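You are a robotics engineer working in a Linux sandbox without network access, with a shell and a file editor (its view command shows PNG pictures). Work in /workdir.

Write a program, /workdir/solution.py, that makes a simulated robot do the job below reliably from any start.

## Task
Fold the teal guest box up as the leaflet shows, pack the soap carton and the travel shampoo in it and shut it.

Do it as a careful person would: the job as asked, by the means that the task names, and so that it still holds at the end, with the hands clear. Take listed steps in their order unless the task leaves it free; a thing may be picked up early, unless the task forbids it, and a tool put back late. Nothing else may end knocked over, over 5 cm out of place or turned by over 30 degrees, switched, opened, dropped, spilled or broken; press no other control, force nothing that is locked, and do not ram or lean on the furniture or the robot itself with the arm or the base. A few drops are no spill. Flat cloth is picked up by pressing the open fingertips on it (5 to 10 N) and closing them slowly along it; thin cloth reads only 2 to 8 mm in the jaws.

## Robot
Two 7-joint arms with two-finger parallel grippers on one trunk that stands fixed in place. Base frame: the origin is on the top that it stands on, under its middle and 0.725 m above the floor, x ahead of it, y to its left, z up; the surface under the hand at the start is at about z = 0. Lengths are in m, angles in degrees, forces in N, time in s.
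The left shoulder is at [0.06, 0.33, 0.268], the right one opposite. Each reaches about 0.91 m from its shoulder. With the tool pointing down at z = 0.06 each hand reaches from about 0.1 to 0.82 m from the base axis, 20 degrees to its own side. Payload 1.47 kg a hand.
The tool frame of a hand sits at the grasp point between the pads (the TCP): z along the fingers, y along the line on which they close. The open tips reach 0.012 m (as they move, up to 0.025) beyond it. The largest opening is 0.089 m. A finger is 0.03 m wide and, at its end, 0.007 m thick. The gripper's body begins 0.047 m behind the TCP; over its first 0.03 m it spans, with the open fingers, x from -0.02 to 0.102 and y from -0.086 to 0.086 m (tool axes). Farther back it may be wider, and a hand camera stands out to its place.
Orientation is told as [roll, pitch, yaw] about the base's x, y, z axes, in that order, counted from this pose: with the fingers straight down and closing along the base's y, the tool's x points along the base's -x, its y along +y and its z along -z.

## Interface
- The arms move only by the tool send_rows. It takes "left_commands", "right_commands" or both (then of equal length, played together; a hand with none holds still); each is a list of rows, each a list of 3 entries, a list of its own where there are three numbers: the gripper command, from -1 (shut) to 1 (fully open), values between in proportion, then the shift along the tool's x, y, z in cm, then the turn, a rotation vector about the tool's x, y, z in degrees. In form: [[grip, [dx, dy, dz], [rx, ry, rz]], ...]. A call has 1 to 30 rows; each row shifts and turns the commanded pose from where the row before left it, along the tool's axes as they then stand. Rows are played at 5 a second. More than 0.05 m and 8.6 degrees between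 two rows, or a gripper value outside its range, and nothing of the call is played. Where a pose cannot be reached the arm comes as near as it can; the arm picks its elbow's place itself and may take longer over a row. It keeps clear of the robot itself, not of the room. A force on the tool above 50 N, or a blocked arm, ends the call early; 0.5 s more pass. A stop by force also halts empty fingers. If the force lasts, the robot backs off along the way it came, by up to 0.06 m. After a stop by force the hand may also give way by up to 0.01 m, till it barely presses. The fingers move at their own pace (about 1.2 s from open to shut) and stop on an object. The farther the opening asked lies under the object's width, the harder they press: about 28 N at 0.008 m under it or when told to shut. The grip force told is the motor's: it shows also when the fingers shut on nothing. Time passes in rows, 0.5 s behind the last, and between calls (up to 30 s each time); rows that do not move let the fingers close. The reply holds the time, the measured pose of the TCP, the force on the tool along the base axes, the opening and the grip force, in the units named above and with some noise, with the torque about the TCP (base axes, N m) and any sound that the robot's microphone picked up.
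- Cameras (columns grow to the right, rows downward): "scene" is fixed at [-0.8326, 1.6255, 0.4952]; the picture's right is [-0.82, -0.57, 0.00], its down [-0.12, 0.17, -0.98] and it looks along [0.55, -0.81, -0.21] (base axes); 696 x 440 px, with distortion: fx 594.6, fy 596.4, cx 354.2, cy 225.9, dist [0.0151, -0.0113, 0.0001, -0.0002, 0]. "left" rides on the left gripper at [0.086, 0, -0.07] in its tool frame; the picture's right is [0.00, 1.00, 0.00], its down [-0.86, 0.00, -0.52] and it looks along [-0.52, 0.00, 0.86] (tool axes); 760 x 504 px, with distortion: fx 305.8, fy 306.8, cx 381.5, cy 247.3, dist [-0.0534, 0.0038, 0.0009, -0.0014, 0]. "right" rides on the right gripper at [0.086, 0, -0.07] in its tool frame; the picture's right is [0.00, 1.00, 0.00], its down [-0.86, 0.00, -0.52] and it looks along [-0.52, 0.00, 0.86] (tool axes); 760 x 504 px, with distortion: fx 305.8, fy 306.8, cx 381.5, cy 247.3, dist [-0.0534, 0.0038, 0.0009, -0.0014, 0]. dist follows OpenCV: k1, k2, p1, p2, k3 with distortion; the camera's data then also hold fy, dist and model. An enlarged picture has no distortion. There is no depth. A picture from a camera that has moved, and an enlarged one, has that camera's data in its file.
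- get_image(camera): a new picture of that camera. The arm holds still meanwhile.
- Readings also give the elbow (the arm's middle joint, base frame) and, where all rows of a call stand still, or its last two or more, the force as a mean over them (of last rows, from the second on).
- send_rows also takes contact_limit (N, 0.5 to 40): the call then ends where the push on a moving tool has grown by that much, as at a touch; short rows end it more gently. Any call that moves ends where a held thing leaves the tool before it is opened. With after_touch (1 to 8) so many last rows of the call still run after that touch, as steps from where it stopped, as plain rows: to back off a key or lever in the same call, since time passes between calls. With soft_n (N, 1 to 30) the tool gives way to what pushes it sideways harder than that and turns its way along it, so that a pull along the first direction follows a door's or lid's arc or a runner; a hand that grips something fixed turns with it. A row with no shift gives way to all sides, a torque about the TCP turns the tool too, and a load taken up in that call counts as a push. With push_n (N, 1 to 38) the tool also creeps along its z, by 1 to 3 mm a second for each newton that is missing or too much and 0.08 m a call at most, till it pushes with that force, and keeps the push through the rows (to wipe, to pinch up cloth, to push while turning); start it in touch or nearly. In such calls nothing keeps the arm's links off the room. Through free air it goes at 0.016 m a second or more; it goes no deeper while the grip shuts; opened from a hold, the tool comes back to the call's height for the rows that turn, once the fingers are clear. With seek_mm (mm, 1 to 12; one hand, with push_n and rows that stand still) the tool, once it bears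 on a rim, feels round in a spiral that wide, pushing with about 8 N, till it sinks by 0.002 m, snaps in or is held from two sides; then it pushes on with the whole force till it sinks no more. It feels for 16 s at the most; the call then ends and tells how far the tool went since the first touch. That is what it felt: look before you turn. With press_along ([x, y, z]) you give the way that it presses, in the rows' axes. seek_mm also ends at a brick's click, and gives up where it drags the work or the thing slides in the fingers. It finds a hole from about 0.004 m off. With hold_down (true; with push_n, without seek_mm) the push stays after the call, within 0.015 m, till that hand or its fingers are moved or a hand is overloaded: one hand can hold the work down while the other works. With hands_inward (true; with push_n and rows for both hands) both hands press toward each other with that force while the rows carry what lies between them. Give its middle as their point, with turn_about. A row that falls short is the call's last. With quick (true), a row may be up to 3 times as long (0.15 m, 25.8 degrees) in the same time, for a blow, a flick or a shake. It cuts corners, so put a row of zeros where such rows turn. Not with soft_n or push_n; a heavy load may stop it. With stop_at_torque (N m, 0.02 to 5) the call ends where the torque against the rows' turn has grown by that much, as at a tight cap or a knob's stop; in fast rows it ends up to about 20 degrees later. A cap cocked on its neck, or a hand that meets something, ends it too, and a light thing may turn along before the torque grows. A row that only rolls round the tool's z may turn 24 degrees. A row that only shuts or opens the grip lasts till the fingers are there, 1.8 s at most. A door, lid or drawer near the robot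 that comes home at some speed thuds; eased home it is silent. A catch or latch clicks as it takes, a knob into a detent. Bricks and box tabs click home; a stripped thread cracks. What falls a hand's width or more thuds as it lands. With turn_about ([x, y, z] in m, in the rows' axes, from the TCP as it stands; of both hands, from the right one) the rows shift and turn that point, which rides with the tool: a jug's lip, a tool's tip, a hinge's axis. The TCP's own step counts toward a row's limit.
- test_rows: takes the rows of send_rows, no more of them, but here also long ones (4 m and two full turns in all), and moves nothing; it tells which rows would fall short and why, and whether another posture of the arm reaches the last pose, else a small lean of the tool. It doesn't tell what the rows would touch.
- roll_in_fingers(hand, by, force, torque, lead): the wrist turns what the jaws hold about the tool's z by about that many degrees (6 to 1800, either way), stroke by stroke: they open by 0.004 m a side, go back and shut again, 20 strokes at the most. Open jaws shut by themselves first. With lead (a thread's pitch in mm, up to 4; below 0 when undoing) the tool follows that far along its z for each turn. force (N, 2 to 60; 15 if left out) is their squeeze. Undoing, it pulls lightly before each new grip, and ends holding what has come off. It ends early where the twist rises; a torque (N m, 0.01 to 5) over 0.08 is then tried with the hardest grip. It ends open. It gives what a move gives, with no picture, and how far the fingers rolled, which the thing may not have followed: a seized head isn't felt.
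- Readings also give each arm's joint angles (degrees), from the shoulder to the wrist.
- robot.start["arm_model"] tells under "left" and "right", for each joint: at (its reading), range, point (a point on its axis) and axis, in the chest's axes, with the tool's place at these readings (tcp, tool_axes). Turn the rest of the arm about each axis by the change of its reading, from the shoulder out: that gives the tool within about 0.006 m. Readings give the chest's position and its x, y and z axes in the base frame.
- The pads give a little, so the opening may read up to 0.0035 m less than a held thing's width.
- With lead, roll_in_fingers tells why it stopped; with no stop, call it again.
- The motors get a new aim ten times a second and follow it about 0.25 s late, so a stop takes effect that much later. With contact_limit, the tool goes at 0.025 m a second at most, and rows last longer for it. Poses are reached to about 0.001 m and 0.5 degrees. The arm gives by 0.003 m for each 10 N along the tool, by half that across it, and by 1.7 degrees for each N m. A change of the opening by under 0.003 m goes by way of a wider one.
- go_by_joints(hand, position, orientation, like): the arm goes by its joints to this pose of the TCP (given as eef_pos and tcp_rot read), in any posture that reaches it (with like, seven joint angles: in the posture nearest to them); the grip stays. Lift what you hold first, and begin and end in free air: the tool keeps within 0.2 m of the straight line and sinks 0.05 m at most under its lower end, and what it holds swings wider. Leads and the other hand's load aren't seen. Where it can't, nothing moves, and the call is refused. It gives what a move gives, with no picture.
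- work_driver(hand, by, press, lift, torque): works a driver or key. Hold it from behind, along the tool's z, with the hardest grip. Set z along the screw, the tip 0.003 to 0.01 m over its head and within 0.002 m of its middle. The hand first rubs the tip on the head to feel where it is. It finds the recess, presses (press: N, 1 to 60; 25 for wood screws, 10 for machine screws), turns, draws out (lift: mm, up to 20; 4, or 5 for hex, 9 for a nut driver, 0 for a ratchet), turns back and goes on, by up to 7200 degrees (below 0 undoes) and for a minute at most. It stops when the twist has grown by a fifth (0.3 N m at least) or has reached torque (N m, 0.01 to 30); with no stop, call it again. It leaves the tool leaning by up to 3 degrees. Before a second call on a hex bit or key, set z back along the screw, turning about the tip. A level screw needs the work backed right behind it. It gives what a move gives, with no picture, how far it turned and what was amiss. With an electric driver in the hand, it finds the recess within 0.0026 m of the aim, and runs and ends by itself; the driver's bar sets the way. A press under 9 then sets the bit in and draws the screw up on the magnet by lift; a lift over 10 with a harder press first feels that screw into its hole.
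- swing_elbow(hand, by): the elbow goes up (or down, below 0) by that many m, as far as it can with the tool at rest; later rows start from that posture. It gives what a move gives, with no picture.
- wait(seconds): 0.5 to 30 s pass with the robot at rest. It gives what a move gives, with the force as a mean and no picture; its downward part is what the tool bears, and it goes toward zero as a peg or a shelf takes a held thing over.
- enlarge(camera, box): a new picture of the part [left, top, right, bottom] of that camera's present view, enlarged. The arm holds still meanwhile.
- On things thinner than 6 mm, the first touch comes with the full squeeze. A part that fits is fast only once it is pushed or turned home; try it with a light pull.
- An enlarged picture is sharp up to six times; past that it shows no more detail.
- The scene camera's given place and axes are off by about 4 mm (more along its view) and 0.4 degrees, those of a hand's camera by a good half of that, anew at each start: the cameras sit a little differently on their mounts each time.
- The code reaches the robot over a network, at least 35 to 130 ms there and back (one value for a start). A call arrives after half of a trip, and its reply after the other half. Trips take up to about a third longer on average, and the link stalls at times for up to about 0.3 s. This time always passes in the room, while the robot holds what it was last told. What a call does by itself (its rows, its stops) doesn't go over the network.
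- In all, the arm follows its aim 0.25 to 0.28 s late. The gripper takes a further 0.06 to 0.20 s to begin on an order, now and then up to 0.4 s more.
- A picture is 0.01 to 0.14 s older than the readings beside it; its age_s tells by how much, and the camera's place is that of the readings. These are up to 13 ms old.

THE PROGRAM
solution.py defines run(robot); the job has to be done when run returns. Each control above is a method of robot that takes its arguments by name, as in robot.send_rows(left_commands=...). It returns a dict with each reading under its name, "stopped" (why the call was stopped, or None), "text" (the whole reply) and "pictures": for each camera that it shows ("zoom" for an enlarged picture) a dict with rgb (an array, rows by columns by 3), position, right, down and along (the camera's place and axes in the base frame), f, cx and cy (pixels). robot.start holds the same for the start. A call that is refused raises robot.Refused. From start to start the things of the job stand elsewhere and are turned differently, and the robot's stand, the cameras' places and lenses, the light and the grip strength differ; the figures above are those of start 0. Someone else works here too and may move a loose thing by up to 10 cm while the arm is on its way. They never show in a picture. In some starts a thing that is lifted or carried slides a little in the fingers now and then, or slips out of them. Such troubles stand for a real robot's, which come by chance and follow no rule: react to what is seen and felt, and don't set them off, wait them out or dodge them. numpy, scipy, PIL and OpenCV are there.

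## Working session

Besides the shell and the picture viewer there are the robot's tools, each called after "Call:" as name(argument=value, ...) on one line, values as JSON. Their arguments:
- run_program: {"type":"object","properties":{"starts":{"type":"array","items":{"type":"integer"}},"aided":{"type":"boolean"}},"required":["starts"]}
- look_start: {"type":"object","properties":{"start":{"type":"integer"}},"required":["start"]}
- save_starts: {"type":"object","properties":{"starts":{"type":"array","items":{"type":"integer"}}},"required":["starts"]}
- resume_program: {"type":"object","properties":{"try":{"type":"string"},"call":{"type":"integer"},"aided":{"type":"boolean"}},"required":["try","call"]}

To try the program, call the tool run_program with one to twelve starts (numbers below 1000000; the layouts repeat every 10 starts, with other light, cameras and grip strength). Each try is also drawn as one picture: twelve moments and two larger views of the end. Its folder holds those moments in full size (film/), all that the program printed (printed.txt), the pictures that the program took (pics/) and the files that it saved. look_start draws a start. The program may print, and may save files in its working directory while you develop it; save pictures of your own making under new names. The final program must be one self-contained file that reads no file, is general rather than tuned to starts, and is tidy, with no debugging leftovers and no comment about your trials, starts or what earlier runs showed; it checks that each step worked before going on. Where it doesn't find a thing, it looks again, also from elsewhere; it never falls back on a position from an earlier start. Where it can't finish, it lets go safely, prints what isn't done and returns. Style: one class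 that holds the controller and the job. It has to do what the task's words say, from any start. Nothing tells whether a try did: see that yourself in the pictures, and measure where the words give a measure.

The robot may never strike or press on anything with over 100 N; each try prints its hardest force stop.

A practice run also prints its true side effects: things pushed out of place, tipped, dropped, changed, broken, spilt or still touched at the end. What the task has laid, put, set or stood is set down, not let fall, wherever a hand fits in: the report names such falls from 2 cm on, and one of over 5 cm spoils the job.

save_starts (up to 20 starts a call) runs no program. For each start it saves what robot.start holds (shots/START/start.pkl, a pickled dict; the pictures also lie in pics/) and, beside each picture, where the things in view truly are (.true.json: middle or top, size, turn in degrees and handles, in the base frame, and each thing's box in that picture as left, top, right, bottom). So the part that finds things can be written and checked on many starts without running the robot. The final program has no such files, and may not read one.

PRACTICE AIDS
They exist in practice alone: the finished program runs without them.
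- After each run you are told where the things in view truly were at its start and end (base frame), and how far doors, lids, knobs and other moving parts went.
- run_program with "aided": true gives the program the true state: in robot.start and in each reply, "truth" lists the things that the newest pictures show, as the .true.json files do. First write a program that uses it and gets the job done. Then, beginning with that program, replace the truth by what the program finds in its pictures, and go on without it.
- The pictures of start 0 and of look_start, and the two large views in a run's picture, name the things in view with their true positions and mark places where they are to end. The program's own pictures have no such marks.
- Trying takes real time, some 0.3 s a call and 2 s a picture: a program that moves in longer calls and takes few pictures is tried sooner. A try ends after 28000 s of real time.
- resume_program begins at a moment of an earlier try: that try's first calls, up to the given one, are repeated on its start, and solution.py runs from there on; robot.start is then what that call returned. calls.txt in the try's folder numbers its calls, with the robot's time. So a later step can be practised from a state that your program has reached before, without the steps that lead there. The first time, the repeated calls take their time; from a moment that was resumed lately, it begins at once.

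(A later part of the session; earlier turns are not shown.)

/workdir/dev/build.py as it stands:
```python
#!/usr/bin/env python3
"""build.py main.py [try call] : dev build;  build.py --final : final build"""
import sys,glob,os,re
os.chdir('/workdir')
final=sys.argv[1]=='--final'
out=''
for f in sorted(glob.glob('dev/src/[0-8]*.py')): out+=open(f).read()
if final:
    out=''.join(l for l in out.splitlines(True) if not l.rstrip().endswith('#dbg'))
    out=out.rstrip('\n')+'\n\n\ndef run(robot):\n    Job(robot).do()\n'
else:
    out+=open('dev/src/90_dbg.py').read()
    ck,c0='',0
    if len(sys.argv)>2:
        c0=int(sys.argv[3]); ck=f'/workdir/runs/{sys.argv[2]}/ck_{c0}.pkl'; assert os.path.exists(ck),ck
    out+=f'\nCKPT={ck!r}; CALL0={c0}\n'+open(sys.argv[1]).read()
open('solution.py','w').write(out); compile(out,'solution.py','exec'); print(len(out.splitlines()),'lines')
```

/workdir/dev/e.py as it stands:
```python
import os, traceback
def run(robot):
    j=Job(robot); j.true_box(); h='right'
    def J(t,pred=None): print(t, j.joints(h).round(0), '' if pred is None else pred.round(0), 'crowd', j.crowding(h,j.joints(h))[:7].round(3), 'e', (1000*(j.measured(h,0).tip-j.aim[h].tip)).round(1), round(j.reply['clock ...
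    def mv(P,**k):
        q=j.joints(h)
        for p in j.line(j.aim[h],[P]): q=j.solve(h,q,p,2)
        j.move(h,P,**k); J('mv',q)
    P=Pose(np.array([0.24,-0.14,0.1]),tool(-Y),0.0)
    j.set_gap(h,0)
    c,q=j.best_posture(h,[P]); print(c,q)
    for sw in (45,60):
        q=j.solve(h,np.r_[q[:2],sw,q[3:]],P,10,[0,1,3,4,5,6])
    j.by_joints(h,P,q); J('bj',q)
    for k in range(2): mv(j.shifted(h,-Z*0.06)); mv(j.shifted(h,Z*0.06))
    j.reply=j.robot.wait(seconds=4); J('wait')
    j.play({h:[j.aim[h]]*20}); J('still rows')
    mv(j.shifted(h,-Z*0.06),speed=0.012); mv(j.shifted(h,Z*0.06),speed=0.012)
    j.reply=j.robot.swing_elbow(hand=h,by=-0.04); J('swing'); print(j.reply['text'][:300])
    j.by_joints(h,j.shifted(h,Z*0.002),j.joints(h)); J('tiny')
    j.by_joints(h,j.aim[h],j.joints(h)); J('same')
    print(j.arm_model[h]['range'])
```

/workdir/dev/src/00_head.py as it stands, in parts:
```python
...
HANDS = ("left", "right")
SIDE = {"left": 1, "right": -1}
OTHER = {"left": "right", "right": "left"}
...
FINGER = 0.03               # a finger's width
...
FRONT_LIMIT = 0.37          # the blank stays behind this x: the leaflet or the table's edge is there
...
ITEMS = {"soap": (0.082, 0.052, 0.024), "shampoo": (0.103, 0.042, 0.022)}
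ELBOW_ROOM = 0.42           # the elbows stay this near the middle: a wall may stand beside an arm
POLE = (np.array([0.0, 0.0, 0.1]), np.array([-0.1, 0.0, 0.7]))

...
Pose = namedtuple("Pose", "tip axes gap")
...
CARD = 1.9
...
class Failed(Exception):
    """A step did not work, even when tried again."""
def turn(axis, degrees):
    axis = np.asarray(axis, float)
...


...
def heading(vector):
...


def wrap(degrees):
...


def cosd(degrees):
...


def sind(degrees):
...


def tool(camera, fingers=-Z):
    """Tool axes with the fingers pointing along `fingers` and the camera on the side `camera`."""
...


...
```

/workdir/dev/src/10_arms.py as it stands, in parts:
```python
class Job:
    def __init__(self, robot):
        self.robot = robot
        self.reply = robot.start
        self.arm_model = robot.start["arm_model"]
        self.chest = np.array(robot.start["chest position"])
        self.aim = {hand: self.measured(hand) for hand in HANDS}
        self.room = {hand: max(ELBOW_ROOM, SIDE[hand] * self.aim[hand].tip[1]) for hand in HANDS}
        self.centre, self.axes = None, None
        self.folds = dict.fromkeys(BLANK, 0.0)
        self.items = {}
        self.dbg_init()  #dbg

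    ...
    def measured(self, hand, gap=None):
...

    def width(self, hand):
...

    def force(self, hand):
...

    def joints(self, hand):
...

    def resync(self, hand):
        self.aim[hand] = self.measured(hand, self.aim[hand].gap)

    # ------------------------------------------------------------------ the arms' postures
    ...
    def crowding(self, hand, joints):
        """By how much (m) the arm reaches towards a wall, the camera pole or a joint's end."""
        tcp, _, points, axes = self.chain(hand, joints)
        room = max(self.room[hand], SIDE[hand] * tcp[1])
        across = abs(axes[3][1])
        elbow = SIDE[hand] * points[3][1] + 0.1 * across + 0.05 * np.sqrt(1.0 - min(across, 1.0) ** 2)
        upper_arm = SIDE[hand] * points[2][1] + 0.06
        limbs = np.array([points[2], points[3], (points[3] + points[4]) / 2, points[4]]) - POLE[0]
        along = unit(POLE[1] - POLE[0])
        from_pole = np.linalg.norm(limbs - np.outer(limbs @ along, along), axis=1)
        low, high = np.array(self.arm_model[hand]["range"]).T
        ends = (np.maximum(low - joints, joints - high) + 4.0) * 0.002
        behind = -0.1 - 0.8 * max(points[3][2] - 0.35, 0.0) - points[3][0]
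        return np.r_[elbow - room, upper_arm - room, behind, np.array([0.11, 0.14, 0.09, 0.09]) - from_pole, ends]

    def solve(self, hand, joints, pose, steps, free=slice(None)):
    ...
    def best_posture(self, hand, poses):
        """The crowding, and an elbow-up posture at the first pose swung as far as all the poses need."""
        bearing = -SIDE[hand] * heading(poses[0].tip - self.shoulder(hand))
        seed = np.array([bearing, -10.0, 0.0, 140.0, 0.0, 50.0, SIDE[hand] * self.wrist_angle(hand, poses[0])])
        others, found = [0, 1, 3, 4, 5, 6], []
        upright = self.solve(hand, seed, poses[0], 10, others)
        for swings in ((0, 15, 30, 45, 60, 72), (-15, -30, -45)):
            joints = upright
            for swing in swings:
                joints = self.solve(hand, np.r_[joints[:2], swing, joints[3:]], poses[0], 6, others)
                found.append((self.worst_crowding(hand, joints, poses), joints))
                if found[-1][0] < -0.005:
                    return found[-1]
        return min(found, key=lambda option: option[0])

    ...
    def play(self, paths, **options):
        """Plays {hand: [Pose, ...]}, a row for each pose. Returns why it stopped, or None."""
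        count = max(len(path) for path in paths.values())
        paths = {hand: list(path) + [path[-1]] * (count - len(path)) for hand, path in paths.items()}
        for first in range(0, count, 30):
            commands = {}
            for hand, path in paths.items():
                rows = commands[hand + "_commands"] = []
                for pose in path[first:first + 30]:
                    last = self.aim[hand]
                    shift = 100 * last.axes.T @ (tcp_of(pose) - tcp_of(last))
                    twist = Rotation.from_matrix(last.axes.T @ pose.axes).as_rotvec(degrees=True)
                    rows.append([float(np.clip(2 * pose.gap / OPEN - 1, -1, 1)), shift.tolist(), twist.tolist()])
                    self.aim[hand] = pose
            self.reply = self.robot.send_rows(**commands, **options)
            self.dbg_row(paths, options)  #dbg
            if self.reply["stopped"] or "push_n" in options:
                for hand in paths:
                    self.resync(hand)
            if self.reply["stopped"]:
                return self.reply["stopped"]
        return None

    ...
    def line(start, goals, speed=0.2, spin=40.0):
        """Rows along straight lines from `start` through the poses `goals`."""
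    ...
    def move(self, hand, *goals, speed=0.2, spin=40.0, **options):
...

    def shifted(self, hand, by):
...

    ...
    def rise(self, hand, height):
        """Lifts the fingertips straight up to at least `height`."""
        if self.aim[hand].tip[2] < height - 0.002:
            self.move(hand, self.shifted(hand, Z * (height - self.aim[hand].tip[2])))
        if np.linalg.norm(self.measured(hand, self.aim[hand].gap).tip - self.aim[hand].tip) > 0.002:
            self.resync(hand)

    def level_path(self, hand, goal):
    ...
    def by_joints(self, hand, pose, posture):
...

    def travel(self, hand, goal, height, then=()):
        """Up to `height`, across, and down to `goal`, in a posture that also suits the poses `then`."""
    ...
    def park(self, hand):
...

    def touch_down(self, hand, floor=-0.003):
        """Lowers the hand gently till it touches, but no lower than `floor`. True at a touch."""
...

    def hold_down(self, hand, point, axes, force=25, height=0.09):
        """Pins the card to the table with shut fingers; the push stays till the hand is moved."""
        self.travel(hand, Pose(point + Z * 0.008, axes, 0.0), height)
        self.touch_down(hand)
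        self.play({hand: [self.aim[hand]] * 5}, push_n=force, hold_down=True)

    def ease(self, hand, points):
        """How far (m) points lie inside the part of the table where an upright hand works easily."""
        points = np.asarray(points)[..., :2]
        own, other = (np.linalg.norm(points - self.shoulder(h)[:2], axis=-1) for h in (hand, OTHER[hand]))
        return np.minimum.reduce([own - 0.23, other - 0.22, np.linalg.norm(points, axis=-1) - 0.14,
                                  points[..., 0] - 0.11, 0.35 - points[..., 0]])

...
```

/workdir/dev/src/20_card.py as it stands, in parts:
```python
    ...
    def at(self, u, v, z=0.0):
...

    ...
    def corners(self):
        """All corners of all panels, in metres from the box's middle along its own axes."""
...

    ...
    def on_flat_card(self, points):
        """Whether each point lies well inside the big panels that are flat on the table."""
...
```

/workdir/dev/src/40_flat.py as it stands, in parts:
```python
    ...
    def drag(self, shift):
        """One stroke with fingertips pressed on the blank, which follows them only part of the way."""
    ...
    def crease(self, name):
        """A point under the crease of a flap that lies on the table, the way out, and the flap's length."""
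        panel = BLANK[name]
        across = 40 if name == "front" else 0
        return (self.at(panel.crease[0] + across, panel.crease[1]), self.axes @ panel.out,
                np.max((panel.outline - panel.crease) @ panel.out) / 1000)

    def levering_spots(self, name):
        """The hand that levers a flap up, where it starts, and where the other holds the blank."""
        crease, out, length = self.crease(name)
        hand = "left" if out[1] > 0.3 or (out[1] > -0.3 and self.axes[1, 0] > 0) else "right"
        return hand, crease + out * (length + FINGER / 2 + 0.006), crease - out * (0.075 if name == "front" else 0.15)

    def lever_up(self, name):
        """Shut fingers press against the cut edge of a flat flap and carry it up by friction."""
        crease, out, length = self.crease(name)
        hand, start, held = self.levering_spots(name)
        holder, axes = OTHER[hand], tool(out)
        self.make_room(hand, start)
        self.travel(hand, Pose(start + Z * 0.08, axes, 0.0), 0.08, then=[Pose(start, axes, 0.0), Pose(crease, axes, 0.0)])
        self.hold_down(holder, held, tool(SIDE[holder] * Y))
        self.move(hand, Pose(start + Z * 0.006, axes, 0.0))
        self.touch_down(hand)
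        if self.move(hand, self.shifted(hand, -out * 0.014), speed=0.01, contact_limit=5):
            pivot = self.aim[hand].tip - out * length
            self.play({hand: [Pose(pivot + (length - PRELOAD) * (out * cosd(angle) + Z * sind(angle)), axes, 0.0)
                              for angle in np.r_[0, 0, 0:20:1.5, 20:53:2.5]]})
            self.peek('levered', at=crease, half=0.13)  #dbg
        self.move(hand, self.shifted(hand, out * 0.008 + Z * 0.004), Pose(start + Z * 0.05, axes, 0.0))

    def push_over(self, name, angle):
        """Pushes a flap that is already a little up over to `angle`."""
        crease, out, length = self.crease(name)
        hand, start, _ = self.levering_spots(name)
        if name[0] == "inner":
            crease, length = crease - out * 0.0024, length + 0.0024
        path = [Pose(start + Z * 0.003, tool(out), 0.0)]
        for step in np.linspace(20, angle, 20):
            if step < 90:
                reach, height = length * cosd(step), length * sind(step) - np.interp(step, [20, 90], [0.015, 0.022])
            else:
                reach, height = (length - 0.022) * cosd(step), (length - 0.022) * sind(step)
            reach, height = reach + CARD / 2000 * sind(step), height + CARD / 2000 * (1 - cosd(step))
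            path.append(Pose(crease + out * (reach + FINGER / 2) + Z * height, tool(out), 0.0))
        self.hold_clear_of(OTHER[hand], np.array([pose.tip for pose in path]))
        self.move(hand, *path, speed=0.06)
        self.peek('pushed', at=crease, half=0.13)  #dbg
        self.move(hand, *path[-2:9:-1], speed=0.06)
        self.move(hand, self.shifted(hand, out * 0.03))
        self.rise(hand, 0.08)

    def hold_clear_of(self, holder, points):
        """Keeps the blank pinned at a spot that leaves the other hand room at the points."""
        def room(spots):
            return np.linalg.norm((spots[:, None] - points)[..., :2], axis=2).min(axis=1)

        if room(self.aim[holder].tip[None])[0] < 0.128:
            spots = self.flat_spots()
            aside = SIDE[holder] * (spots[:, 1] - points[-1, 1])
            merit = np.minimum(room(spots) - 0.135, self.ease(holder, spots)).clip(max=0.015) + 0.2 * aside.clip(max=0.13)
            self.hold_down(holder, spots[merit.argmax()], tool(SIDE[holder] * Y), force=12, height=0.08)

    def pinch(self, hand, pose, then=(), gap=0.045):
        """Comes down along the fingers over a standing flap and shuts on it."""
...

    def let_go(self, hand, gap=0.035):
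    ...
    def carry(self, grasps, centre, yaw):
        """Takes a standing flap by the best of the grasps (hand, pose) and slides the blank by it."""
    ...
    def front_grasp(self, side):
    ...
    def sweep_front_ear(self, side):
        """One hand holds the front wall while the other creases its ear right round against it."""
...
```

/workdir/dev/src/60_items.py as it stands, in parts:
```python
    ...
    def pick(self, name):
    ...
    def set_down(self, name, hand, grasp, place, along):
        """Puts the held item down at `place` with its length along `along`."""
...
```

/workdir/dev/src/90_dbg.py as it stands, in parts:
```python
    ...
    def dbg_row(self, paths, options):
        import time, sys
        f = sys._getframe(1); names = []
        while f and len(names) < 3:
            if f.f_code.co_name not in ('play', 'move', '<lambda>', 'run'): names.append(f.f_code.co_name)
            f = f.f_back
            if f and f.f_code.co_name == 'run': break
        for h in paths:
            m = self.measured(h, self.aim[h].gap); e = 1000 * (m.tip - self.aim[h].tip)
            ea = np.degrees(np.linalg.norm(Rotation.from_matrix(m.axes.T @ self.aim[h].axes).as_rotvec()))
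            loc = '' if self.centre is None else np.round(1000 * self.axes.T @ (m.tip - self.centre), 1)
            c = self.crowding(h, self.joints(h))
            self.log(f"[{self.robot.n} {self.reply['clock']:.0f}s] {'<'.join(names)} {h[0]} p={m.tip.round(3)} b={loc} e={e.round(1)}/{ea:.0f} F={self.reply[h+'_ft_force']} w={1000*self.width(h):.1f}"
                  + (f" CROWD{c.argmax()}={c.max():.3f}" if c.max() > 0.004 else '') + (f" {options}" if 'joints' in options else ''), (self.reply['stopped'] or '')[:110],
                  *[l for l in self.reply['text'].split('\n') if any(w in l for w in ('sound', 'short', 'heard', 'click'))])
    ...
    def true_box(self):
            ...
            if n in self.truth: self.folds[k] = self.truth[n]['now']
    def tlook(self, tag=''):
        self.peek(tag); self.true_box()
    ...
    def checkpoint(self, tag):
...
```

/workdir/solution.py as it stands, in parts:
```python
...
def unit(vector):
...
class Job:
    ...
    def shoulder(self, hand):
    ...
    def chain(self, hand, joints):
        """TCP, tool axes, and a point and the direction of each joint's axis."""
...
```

```bash
cd /workdir; cat > dev/off.py <<'E'
import pickle,sys,types,os,numpy as np
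def load(start=1):
    src=open('/workdir/solution.py').read(); m=types.ModuleType('sol'); exec(compile(src,'solution.py','exec'),m.__dict__)
    st=pickle.load(open(f'/workdir/shots/{start}/start.pkl','rb'))
    class R: pass
    R.start=st; R.Refused=Exception
    return m,m.Job(R)
E
cat > /tmp/t.py <<'E'
import sys; sys.path.insert(0,'/workdir/dev'); from off import *
m,j=load(); h='right'
for q in ([-12,-62,59,161,52,72,95],[-15,-55,73,165,64,61,92],[-10,-44,67,166,55,51,97],[-5,-54,54,163,46,65,100],[11,-52,60,160,50,64,47]):
    tcp,fr,P,A=j.chain(h,np.array(q,float)); S=j.shoulder(h); w=m.unit(P[5]-S); e=P[3]-S; e-=w*(e@w); up=m.unit(m.Z-w*w[2])
    print(q,'swivel',np.degrees(np.arccos(m.unit(e)@up)).round(0),'elbow',P[3].round(3),'wrist',P[5].round(3),'P1',P[1].round(3),'P2',P[2].round(3),'P4',P[4].round(3))
print(np.round(j.arm_model[h]['point'],3), j.chest)
E
python3 /tmp/t.py
```

```text
[-12, -62, 59, 161, 52, 72, 95] swivel 58.0 elbow [-0.171 -0.235  0.429] wrist [ 0.163 -0.144  0.373] P1 [ 0.06  -0.33   0.268] P2 [-0.193 -0.276  0.406] P4 [ 0.163 -0.144  0.373]
[-15, -55, 73, 165, 64, 61, 92] swivel 53.0 elbow [-0.15  -0.222  0.449] wrist [ 0.163 -0.144  0.309] P1 [ 0.06  -0.33   0.268] P2 [-0.172 -0.268  0.436] P4 [ 0.163 -0.144  0.309]
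[-10, -44, 67, 166, 55, 51, 97] swivel 41.0 elbow [-0.118 -0.25   0.493] wrist [ 0.166 -0.152  0.31 ] P1 [ 0.06  -0.33   0.268] P2 [-0.14  -0.295  0.479] P4 [ 0.166 -0.152  0.31 ]
[-5, -54, 54, 163, 46, 65, 100] swivel 47.0 elbow [-0.154 -0.269  0.465] wrist [ 0.164 -0.155  0.369] P1 [ 0.06  -0.33   0.268] P2 [-0.176 -0.309  0.44 ] P4 [ 0.164 -0.155  0.369]
[11, -52, 60, 160, 50, 64, 47] swivel 48.0 elbow [-0.159 -0.326  0.469] wrist [ 0.095 -0.109  0.362] P1 [ 0.06  -0.33   0.268] P2 [-0.167 -0.374  0.448] P4 [ 0.095 -0.109  0.362]
[[ 0.06  -0.33   0.   ]
 [ 0.06  -0.33   0.   ]
 [ 0.128 -0.269  0.278]
 [ 0.162 -0.233  0.262]
 [ 0.404  0.022  0.251]
 [ 0.404  0.022  0.251]
 [ 0.456  0.077  0.154]] [-0.     -0.      0.2679]
```

```bash
cd /workdir; python3 - <<'E'
p='dev/src/10_arms.py'; s=open(p).read()
s=s.replace("upper_arm = SIDE[hand] * points[2][1] + 0.06","upper_arm = SIDE[hand] * (0.25 * points[1][1] + 0.75 * points[2][1]) + 0.05")
s=s.replace('''        return np.r_[elbow - room, upper_arm - room, behind, np.array([0.11, 0.14, 0.09, 0.09]) - from_pole, ends]
''','''        line = unit(points[5] - points[1])
        sideways = unit(np.cross(Z, line)) @ unit(np.cross(np.cross(line, points[3] - points[1]), line))
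        swung = 0.3 * (abs(sideways) - sind(MOST_SWING))
        return np.r_[elbow - room, upper_arm - room, behind, swung, np.array([0.11, 0.14, 0.09, 0.09]) - from_pole, ends]
''')
s=s.replace("""                found.append((self.worst""","""                joints[6] = wrap(joints[6])
                found.append((self.worst""")
s=s.replace("((0, 15, 30, 45, 60, 72), (-15, -30, -45))","((0, 15, 28, 38, 46, 53, 60, 67), (-15, -30, -45))")
s=s.replace('''        if np.linalg.norm(self.measured(hand, self.aim[hand].gap).tip - self.aim[hand].tip) > 0.002:
            self.resync(hand)
''','''        if hand in self.adrift:
            self.by_joints(hand, self.aim[hand], self.joints(hand))
''')
s=s.replace('''        self.aim[hand] = self.measured(hand, self.aim[hand].gap)
''','''        """After a touch the commanded pose is known only roughly, till the next move by joints."""
        self.aim[hand] = self.measured(hand, self.aim[hand].gap)
        self.adrift.add(hand)
''')
s=s.replace('''        self.aim[hand] = pose
        self.dbg_row({hand: [pose]}, {"joints"''','''        self.aim[hand] = pose
        self.adrift.discard(hand)
        self.dbg_row({hand: [pose]}, {"joints"''')
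s=s.replace('''        self.centre, self.axes = None, None
''','''        self.adrift = set()
        self.centre, self.axes = None, None
''')
s=s.replace("0.35 - points[..., 0]]","0.33 - points[..., 0]]")
open(p,'w').write(s)
p='dev/src/00_head.py'; s=open(p).read()
s=s.replace("POLE = (","MOST_SWING = 44             # the arm does not keep its elbow swung farther than this\nPOLE = (")
s=s.replace("ELBOW_ROOM = 0.42 ","ELBOW_ROOM = 0.425")
open(p,'w').write(s)
p='dev/src/90_dbg.py'; s=open(p).read()
s=s.replace("""if c.max() > 0.004 else '') + (f" {options}" if 'joints' in options else '')""","""if c.max() > 0.004 and c.argmax() < 8 else '') + f" j={self.joints(h)[[1, 2, 6]].round().astype(int)}" """)
s=s.replace("(self.reply['stopped'] or '')[:110]","(self.reply['stopped'] or '').replace('the force on the tool changed by as much as was asked', 'touch').split(';')[0].split('(the read')[0][11:90]")
open(p,'w').write(s)
E
python3 dev/build.py dev/e.py; cat > /tmp/t.py <<'E'
import sys; sys.path.insert(0,'/workdir/dev'); from off import *
m,j=load(); print(j.room)
for h in ('right','left'):
  s=m.SIDE[h]; ys=np.arange(-0.05,0.36,0.05); print(h,'   y',(s*ys).round(2))
  for x in (0.12,0.16,0.2,0.24,0.28,0.32):
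    row=[]
    for y in ys:
        P=[m.Pose(np.array([x,s*y,z]),m.tool(s*m.Y+0.01*m.X),0.0) for z in (0.08,0.04,0.0)]
        c,q=j.best_posture(h,P); row.append(f'{1000*c:5.0f}/{q[2]:3.0f}')
    print(x,' '.join(row))
E
time python3 /tmp/t.py
```

```text
754 lines
{'left': np.float64(0.7304), 'right': 0.425}
right    y [ 0.05 -0.   -0.05 -0.1  -0.15 -0.2  -0.25 -0.3  -0.35]
0.12    -1/  0   -16/ 67    12/ 60    50/ 60    97/ 53   124/ 53  1141/ 53  1137/ 38  1129/-30
0.16   -13/  0    -8/ 28   -11/ 60    20/ 53    62/ 46    99/ 38   174/ 46  1061/ 67  1080/ 28
0.2   -24/  0   -12/  0   -10/ 46   -11/ 53    16/ 46    39/ 38    81/ 28    94/ 67    65/ 60
0.24   -34/  0   -22/  0   -12/ 38   -13/ 46   -14/ 46    -5/ 46     7/ 38    15/ 28    12/ 38
0.28   -43/  0   -31/  0   -12/ 28   -10/ 38   -10/ 38   -13/ 38    -6/ 38    -5/ 46    -4/ 46
0.32   -52/  0   -42/  0   -10/  0    -6/ 28   -18/ 38    -6/ 28   -15/ 28    -6/ 15   -11/ 15
left    y [-0.05  0.    0.05  0.1   0.15  0.2   0.25  0.3   0.35]
0.12    -1/  0   -27/ 67    -7/  0    -7/ 38     9/ 38    33/-30  1081/ 28  1129/-30  1129/-30
0.16   -13/  0   -17/  0   -22/  0    -8/  0     4/ 38    22/-30    72/  0  1079/-30  1070/ 67
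0.2   -24/  0   -29/  0   -32/  0   -15/  0    -6/ 46    11/-30    24/-30    78/-45    65/ 60
0.24   -34/  0   -40/  0   -40/  0   -24/  0    -9/  0    -5/ 46     7/ 38    15/-30    12/ 38
0.28   -43/  0   -51/  0   -49/  0   -34/  0   -21/  0   -10/  0    -6/ 38    -5/ 46    -4/ 46
0.32   -52/  0   -60/  0   -59/  0   -45/  0   -33/  0   -23/  0   -16/  0   -12/  0   -12/  0
real	0m15.668s
user	0m12.635s
sys	0m0.230s
```

```bash
cd /workdir; python3 - <<'E'
p='dev/src/10_arms.py'; s=open(p).read()
s=s.replace("return np.minimum.reduce([own - 0.23, other - 0.22,","nearest = 0.25 if self.room[hand] < 0.55 else 0.22\n        return np.minimum.reduce([own - nearest, other - 0.22,")
open(p,'w').write(s)
p='dev/src/40_flat.py'; s=open(p).read()
i=s.index("    def levering_spots"); k=s.index("    def lever_up")
s=s[:i]+'''    def levering_spots(self, name):
        """The hand that levers a flap up, where it starts, and the spots in line where the other may hold."""
        crease, out, length = self.crease(name)
        hand = "left" if out[1] > 0 else "right"
        return hand, crease + out * (length + FINGER / 2 + 0.006), crease - np.outer([0.15, 0.11, 0.07], out)

    def bring_within_reach(self):
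        """Drags the blank till a flap that can serve as a handle lies within reach. Returns that flap."""
        steps = np.arange(-0.4, 0.401, 0.01)
        shifts = np.array([(x, y, 0.0) for x in steps for y in steps])
        lengths = np.linalg.norm(shifts, axis=1)
        for _ in range(10):
            plans = []
            front = self.centre[0] + (self.corners() @ self.axes.T)[:, 0].max()
            for name in ("front", ("back ear", 1), ("back ear", -1)):
                hand, start, held = self.levering_spots(name)
                ease = np.minimum.reduce([self.ease(hand, start + shifts), self.ease(hand, self.crease(name)[0] + shifts),
                                          self.ease(OTHER[hand], held[-1] + shifts),
                                          max(FRONT_LIMIT, front) - front - shifts[:, 0] + 0.01])
                if name == "front" and abs(wrap(heading(self.axes[:, 0]) - 90)) > 75:
                    continue
                bonus = 0.02 * (name == "front")
                merit = np.minimum(ease, 0.02) - 0.06 * lengths + bonus
                plans.append((merit.max(), name, shifts[merit.argmax()], ease[lengths.argmin()], ease[merit.argmax()]))
            _, name, shift, ease_now, ease_then = max(plans, key=lambda plan: plan[0])
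            print('reach', name, shift, round(ease_now, 3), round(ease_then, 3))  #dbg
            if ease_now > min(ease_then - 0.015, -0.003):
                return name
            self.drag(shift)
            self.look()
        raise Failed("the blank could not be dragged within reach")

'''+s[k:]
s=s.replace('''        self.hold_down(holder, held, tool(SIDE[holder] * Y))
''','''        held = held[self.on_flat_card(held)]
        self.hold_down(holder, held[np.minimum(self.ease(holder, held), 0.0).argmax()], tool(SIDE[holder] * Y))
''')
s=s.replace("        self.touch_down(hand)\n        if self.move(hand, self.shifted(hand, -out","        self.touch_down(hand, floor=-0.002)\n        if self.move(hand, self.shifted(hand, -out")
s=s.replace('''        self.move(hand, self.shifted(hand, out * 0.008 + Z * 0.004), Pose(start + Z * 0.05, axes, 0.0))
''','''        self.move(hand, self.shifted(hand, out * 0.008 + Z * 0.004), Pose(start + Z * 0.05, axes, 0.0))
        self.rise(hand, 0.05)
''')
s=s.replace('''            aside = SIDE[holder] * (spots[:, 1] - points[-1, 1])
            merit = np.minimum(room(spots) - 0.135, self.ease(holder, spots)).clip(max=0.015) + 0.2 * aside.clip(max=0.13)
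''','''            aside = SIDE[holder] * (spots[:, 1] - points[-1, 1])
            merit = (np.minimum.reduce([room(spots) - 0.13, self.ease(holder, spots), aside - 0.08]).clip(max=0.005)
                     - 0.03 * np.linalg.norm(spots - self.at(0, 30), axis=1))
''')
s=s.replace('across = 40 if name == "front" else 0','across = 35 * np.sign(-self.axes[1, 1]) if name == "front" else 0')
open(p,'w').write(s)
p='dev/src/90_dbg.py'; s=open(p).read()
s=s.replace("    def tlook(self","    def look(self): self.tlook('look')\n    def tlook(self")
open(p,'w').write(s)
E
cat > dev/e.py <<'E'
import os, traceback
def run(robot):
    j=Job(robot); j.true_box()
    try:
        for k in range(3):
            hand,grasp=j.pick('soap')
            if j.width(hand)>0.047: break
            j.tlook('missed')
        j.set_down('soap', hand, grasp, np.array([0.27, SIDE[hand] * 0.345, 0.0]), Y)
        name=j.bring_within_reach()
        j.checkpoint('dragged')
        j.lever_up('front'); j.tlook('lifted'); assert j.folds['front']>10
        j.push_over('front',138); j.tlook('front')
        for h in HANDS: j.rise(h,0.08)
        j.checkpoint('front')
        hand=j.carry([(HANDS[s<0],j.front_grasp(s)) for s in (1,-1)],np.array([0.29,0.025,0]),90); s=SIDE[hand]
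        j.tlook('carried')
        j.sweep_front_ear(-s); j.let_go(hand); j.pinch(OTHER[hand],j.front_grasp(-s)); j.sweep_front_ear(s); j.let_go(OTHER[hand])
        j.tlook('ears'); j.checkpoint('front ears')
    except Exception: traceback.print_exc(file=__import__('sys').stdout)
E
python3 dev/build.py dev/e.py
```

```text
783 lines
```

Call:
run_program(starts=[1], aided=true)

```text
start 1: the program ran to its end; ended at 180 s after 98 calls; force stops 4, the hardest at 50 N; side effects: none; picture: runs/020_start1/film.png
truly, at the start (base frame, m): teal guest box middle [0.199, 0.208, 0.001], turned 73.0 degrees; soap carton middle [0.16, -0.071, 0.012], turned 161.0 degrees; teal guest box inside top [0.195, 0.209, 0.002], turned 73.0 degrees; travel shampoo middle [0.102, 0.669, 0.011], turned 112.0 degrees; teal guest box front wall middle [0.282, 0.182, 0.001], turned to 0.0 degrees (shut 90.0, open 0.0); teal guest box left front ear middle [0.246, 0.074, 0.001], turned to -0.0 degrees (shut 90.0, open 0.0); teal guest box right front ear middle [0.315, 0.292, 0.001], turned to -0.0 degrees (shut 90.0, open 0.0); teal guest box left outer wall middle [0.163, 0.094, 0.001], turned to -0.0 degrees (shut 90.0, open 0.0); teal guest box left wall top middle [0.153, 0.064, 0.001], turned to 0.0 degrees (shut 90.0, open 0.0); teal guest box left inner wall middle [0.144, 0.034, 0.001], turned to 0.0 degrees (shut 90.0, open 0.0); teal guest box right outer wall middle [0.234, 0.323, 0.001], turned to -0.0 degrees (shut 90.0, open 0.0); teal guest box right wall top middle [0.244, 0.353, 0.001], turned to 0.0 degrees (shut 90.0, open 0.0)
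truly, at the end (base frame, m): teal guest box middle [0.151, 0.205, 0.001], turned 52.0 degrees; soap carton middle [0.27, -0.346, 0.012], turned 90.0 degrees; teal guest box inside top [0.148, 0.207, 0.002], turned 52.0 degrees; travel shampoo middle [0.102, 0.669, 0.011], turned 112.0 degrees; teal guest box right front ear middle [0.287, 0.244, 0.01], turned to 0.0 degrees (shut 90.0, open 0.0); teal guest box right outer wall middle [0.224, 0.3, 0.001], turned to 0.0 degrees (shut 90.0, open 0.0); teal guest box left front ear middle [0.148, 0.063, 0.01], turned to 0.1 degrees (shut 90.0, open 0.0); teal guest box right wall top middle [0.243, 0.325, 0.001], turned to -0.5 degrees (shut 90.0, open 0.0); teal guest box front wall middle [0.219, 0.153, 0.011], turned to 20.1 degrees (shut 90.0, open 0.0); teal guest box right inner wall middle [0.262, 0.349, 0.001], turned to 0.4 degrees (shut 90.0, open 0.0); teal guest box left outer wall middle [0.078, 0.11, 0.001], turned to 0.0 degrees (shut 90.0, open 0.0); teal guest box left wall top middle [0.059, 0.085, 0.001], turned to -0.1 degrees (shut 90.0, open 0.0); teal guest box right back ear middle [0.152, 0.348, 0.002], turned to 1.2 degrees (shut 90.0, open 0.0); teal guest box left inner wall middle [0.04, 0.06, 0.001], turned to -0.0 degrees (shut 90.0, open 0.0); teal guest box left back ear middle [0.013, 0.166, 0.001], turned to 0.1 degrees (shut 90.0, open 0.0); teal guest box back wall middle [0.081, 0.258, 0.001], turned to -0.0 degrees (shut 90.0, open 0.0)
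truly, parts that move: teal guest box front wall turns from 90 (shut) to 0 (open) degrees: 0 at the start, 0 to 51.4 on the way, 20.1 at the end; teal guest box left front ear turns from 90 (shut) to 0 (open) degrees: -0 at the start, -0 to 0.1 on the way, 0.1 at the end; teal guest box right front ear turns from 90 (shut) to 0 (open) degrees: -0 at the start, -0 to -0 on the way, 0 at the end; teal guest box left outer wall turns from 90 (shut) to 0 (open) degrees: -0 at the start, -0 to 0.1 on the way, 0 at the end; teal guest box left wall top turns from 90 (shut) to 0 (open) degrees: 0 at the start, -0.1 to 0 on the way, -0.1 at the end; teal guest box left inner wall turns from 90 (shut) to 0 (open) degrees: 0 at the start, 0 to 0 on the way, -0 at the end; teal guest box right outer wall turns from 90 (shut) to 0 (open) degrees: -0 at the start, -0 to 0.2 on the way, 0 at the end; teal guest box right wall top turns from 90 (shut) to 0 (open) degrees: 0 at the start, -0.5 to 0 on the way, -0.5 at the end
thin_reach l p=[0.227 0.15  0.002] b=[-40.  -43.5   1.7] e=[13.8 79.9  0. ]/0 F=[0.2, 1.3, 0.3] w=0.0 j=[-18  39  73] row 13 (left hand): the force on the tool passed its limit at 50 N 
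   <26> look: box=[0.198, 0.191, 0.001] yaw=72.0 tilt=0
reach front [-0.01 -0.05  0.  ] -0.015 0.022
[29 50s] drag<bring_within_reach l p=[0.185 0.111 0.002] b=[-80.5 -12.6   1.7] e=[12.8 63.1 -0. ]/0 F=[1.6, 0.9, 1.6] w=0.0 j=[-18  47  84] row 13 (left hand): the force on the tool passed its limit at 50 N 
   <32> look: box=[0.196, 0.186, 0.001] yaw=72.0 tilt=0
reach front [-0.01 -0.05  0.  ] -0.012 0.024
[35 59s] drag<bring_within_reach l p=[0.18  0.087 0.002] b=[-99.  -14.9   1.8] e=[ 9.3 44.7 -0. ]/0 F=[-0.5, 0.4, 1.1] w=0.0 j=[-14  51  89] row 17 (left hand): the force on the tool passed its limit at 50 N 
   <38> look: box=[0.193, 0.172, 0.001] yaw=71.0 tilt=0
reach front [-0.01 -0.04  0.  ] -0.003 0.028
== checkpoint dragged: call 38
   <49> levered: box=[0.193, 0.172, 0.001] yaw=71.0 tilt=0 FW=51
   <52> lifted: box=[0.193, 0.172, 0.001] yaw=71.0 tilt=0 FW=23
   <60> pushed: box=[0.147, 0.208, 0.001] yaw=53.0 tilt=0 FW=45
   <64> front: box=[0.147, 0.209, 0.001] yaw=53.0 tilt=0 FW=25
== checkpoint front: call 66
carry left -0.02 [np.float64(-0.02), np.float64(-0.113), np.float64(-0.048), np.float64(-0.145)]
[71 126s] pinch<carry l p=[0.23  0.221 0.022] b=[ 59.7 -58.7  21.9] e=[ 0.1 -0.5 -0.1]/0 F=[-0.2, 0.0, 0.3] w=44.9 CROWD3=0.038 j=[-60 -69 128] 
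[72 129s] set_gap<pinch<carry l p=[0.23  0.221 0.021] b=[ 59.5 -58.5  21.4] e=[-0.1 -0.5 -0.6]/0 F=[-0.4, 0.6, -0.8] w=0.2 CROWD3=0.038 j=[-60 -69 128] 
   <75> carried: box=[0.151, 0.205, 0.001] yaw=52.0 tilt=0 FW=20
   <79> swept: box=[0.151, 0.205, 0.001] yaw=52.0 tilt=0 FW=20
[91 170s] sweep_front_ear l p=[0.222 0.234 0.02 ] b=[ 66.3 -38.2  19.6] e=[ 0.5  1.2 -0.4]/0 F=[-0.4, 0.1, -0.3] w=0.0 CROWD3=0.060 j=[-69 -71 126] 
   <92> swept: box=[0.151, 0.205, 0.001] yaw=52.0 tilt=0 FW=20
[93 174s] sweep_front_ear l p=[0.25 0.27 0.02] b=[112.  -38.5  20.1] e=[ 0.3 -0.8  0.1]/0 F=[0.2, -0.5, 0.0] w=0.0 CROWD3=0.068 j=[-71 -75 115] 
[94 174s] sweep_front_ear l p=[0.26  0.282 0.02 ] b=[127.9 -38.5  19.7] e=[ 0.8 -0.2 -0.3]/0 F=[-0.3, 0.3, -0.1] w=0.0 CROWD3=0.068 j=[-70 -76 112] 
[95 176s] rise<sweep_front_ear l p=[0.26  0.281 0.081] b=[127.6 -39.   81.2] e=[ 1.1 -0.8  1.2]/0 F=[1.0, -0.9, 0.3] w=0.0 CROWD3=0.074 j=[-78 -58 110] 
   <98> ears: box=[0.151, 0.205, 0.001] yaw=52.0 tilt=0 FW=20
== checkpoint front ears: call 98
```

```bash
cd /workdir; python3 - <<'E'
p='dev/src/40_flat.py'; s=open(p).read()
i=s.index("        path = [Pose(start + Z * 0.003"); k=s.index("            reach, height = reach + CARD")
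s=s[:i]+'''        path, first = [Pose(start + Z * 0.002, tool(out), 0.0)], np.clip(self.folds[name] - 9, 8, 40)
        for step in np.linspace(first, angle, 24):
            if step < 90:
                overlap = np.interp(step, [first, 55, 90], [min(length * sind(first) - 0.001, 0.016), 0.006, 0.022])
                reach, height = length * cosd(step), length * sind(step) - overlap
            else:
                reach, height = (length - 0.022) * cosd(step), (length - 0.022) * sind(step)
'''+s[k:]
s=s.replace("        self.move(hand, *path, speed=0.06)\n","        self.move(hand, path[0], speed=0.08)\n        self.move(hand, *path[1:], speed=0.06, contact_limit=7)\n")
s=s.replace("self.move(hand, *path[-2:9:-1], speed=0.06)","self.move(hand, *path[-2:11:-1], speed=0.06)")
open(p,'w').write(s)
E
cat > dev/e.py <<'E'
import os, traceback
def run(robot):
    j=Job(robot); j.true_box(); var=int(os.getcwd().split('start')[-1])//10
    gap,push,tilt,cam=[(0.06,8,0,Y+X),(0.089,0,0,Y+X),(0,9,12,Y+X),(0,4,0,Y+X),(0.03,8,0,Y+X),(0,9,0,X)][var]
    h='left'; j.park('right'); out=[]
    for k,(p,s) in enumerate([((0.227,0.15),(-0.013,-0.08)),((0.2,0.13),(0.0,0.07)),((0.22,0.16),(-0.06,-0.05)),((0.18,0.12),(0.07,0.0))]):
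        p=np.r_[p,0.002]; s=np.r_[s,0]; c0=j.centre.copy()
        ax=turn(np.cross(Z,s),tilt)@tool(cam)
        j.travel(h,Pose(p+Z*0.011,ax,gap),0.08); j.touch_down(h)
        kw=dict(push_n=push,press_along=list(ax.T@-Z)) if push else {}
        if not push: j.move(h,j.shifted(h,-Z*0.005))
        ramp=[j.shifted(h,unit(s)*l) for l in (0,0,0,0.0005,0.0015,0.003,0.005,0.008)]
        st=j.play({h:ramp+j.line(ramp[-1],[j.shifted(h,s)],speed=0.022)},**kw); F=j.force(h)
        j.rise(h,0.08); j.angles=lambda *a:None; j.tlook()
        out.append(f"{'STOP' if st else 'ok'} {(j.centre-c0)@s/(s@s):.2f} Fz={F[2]:.0f}")
    print('RESULT',var,out)
E
python3 dev/build.py dev/e.py
```

```text
781 lines
```

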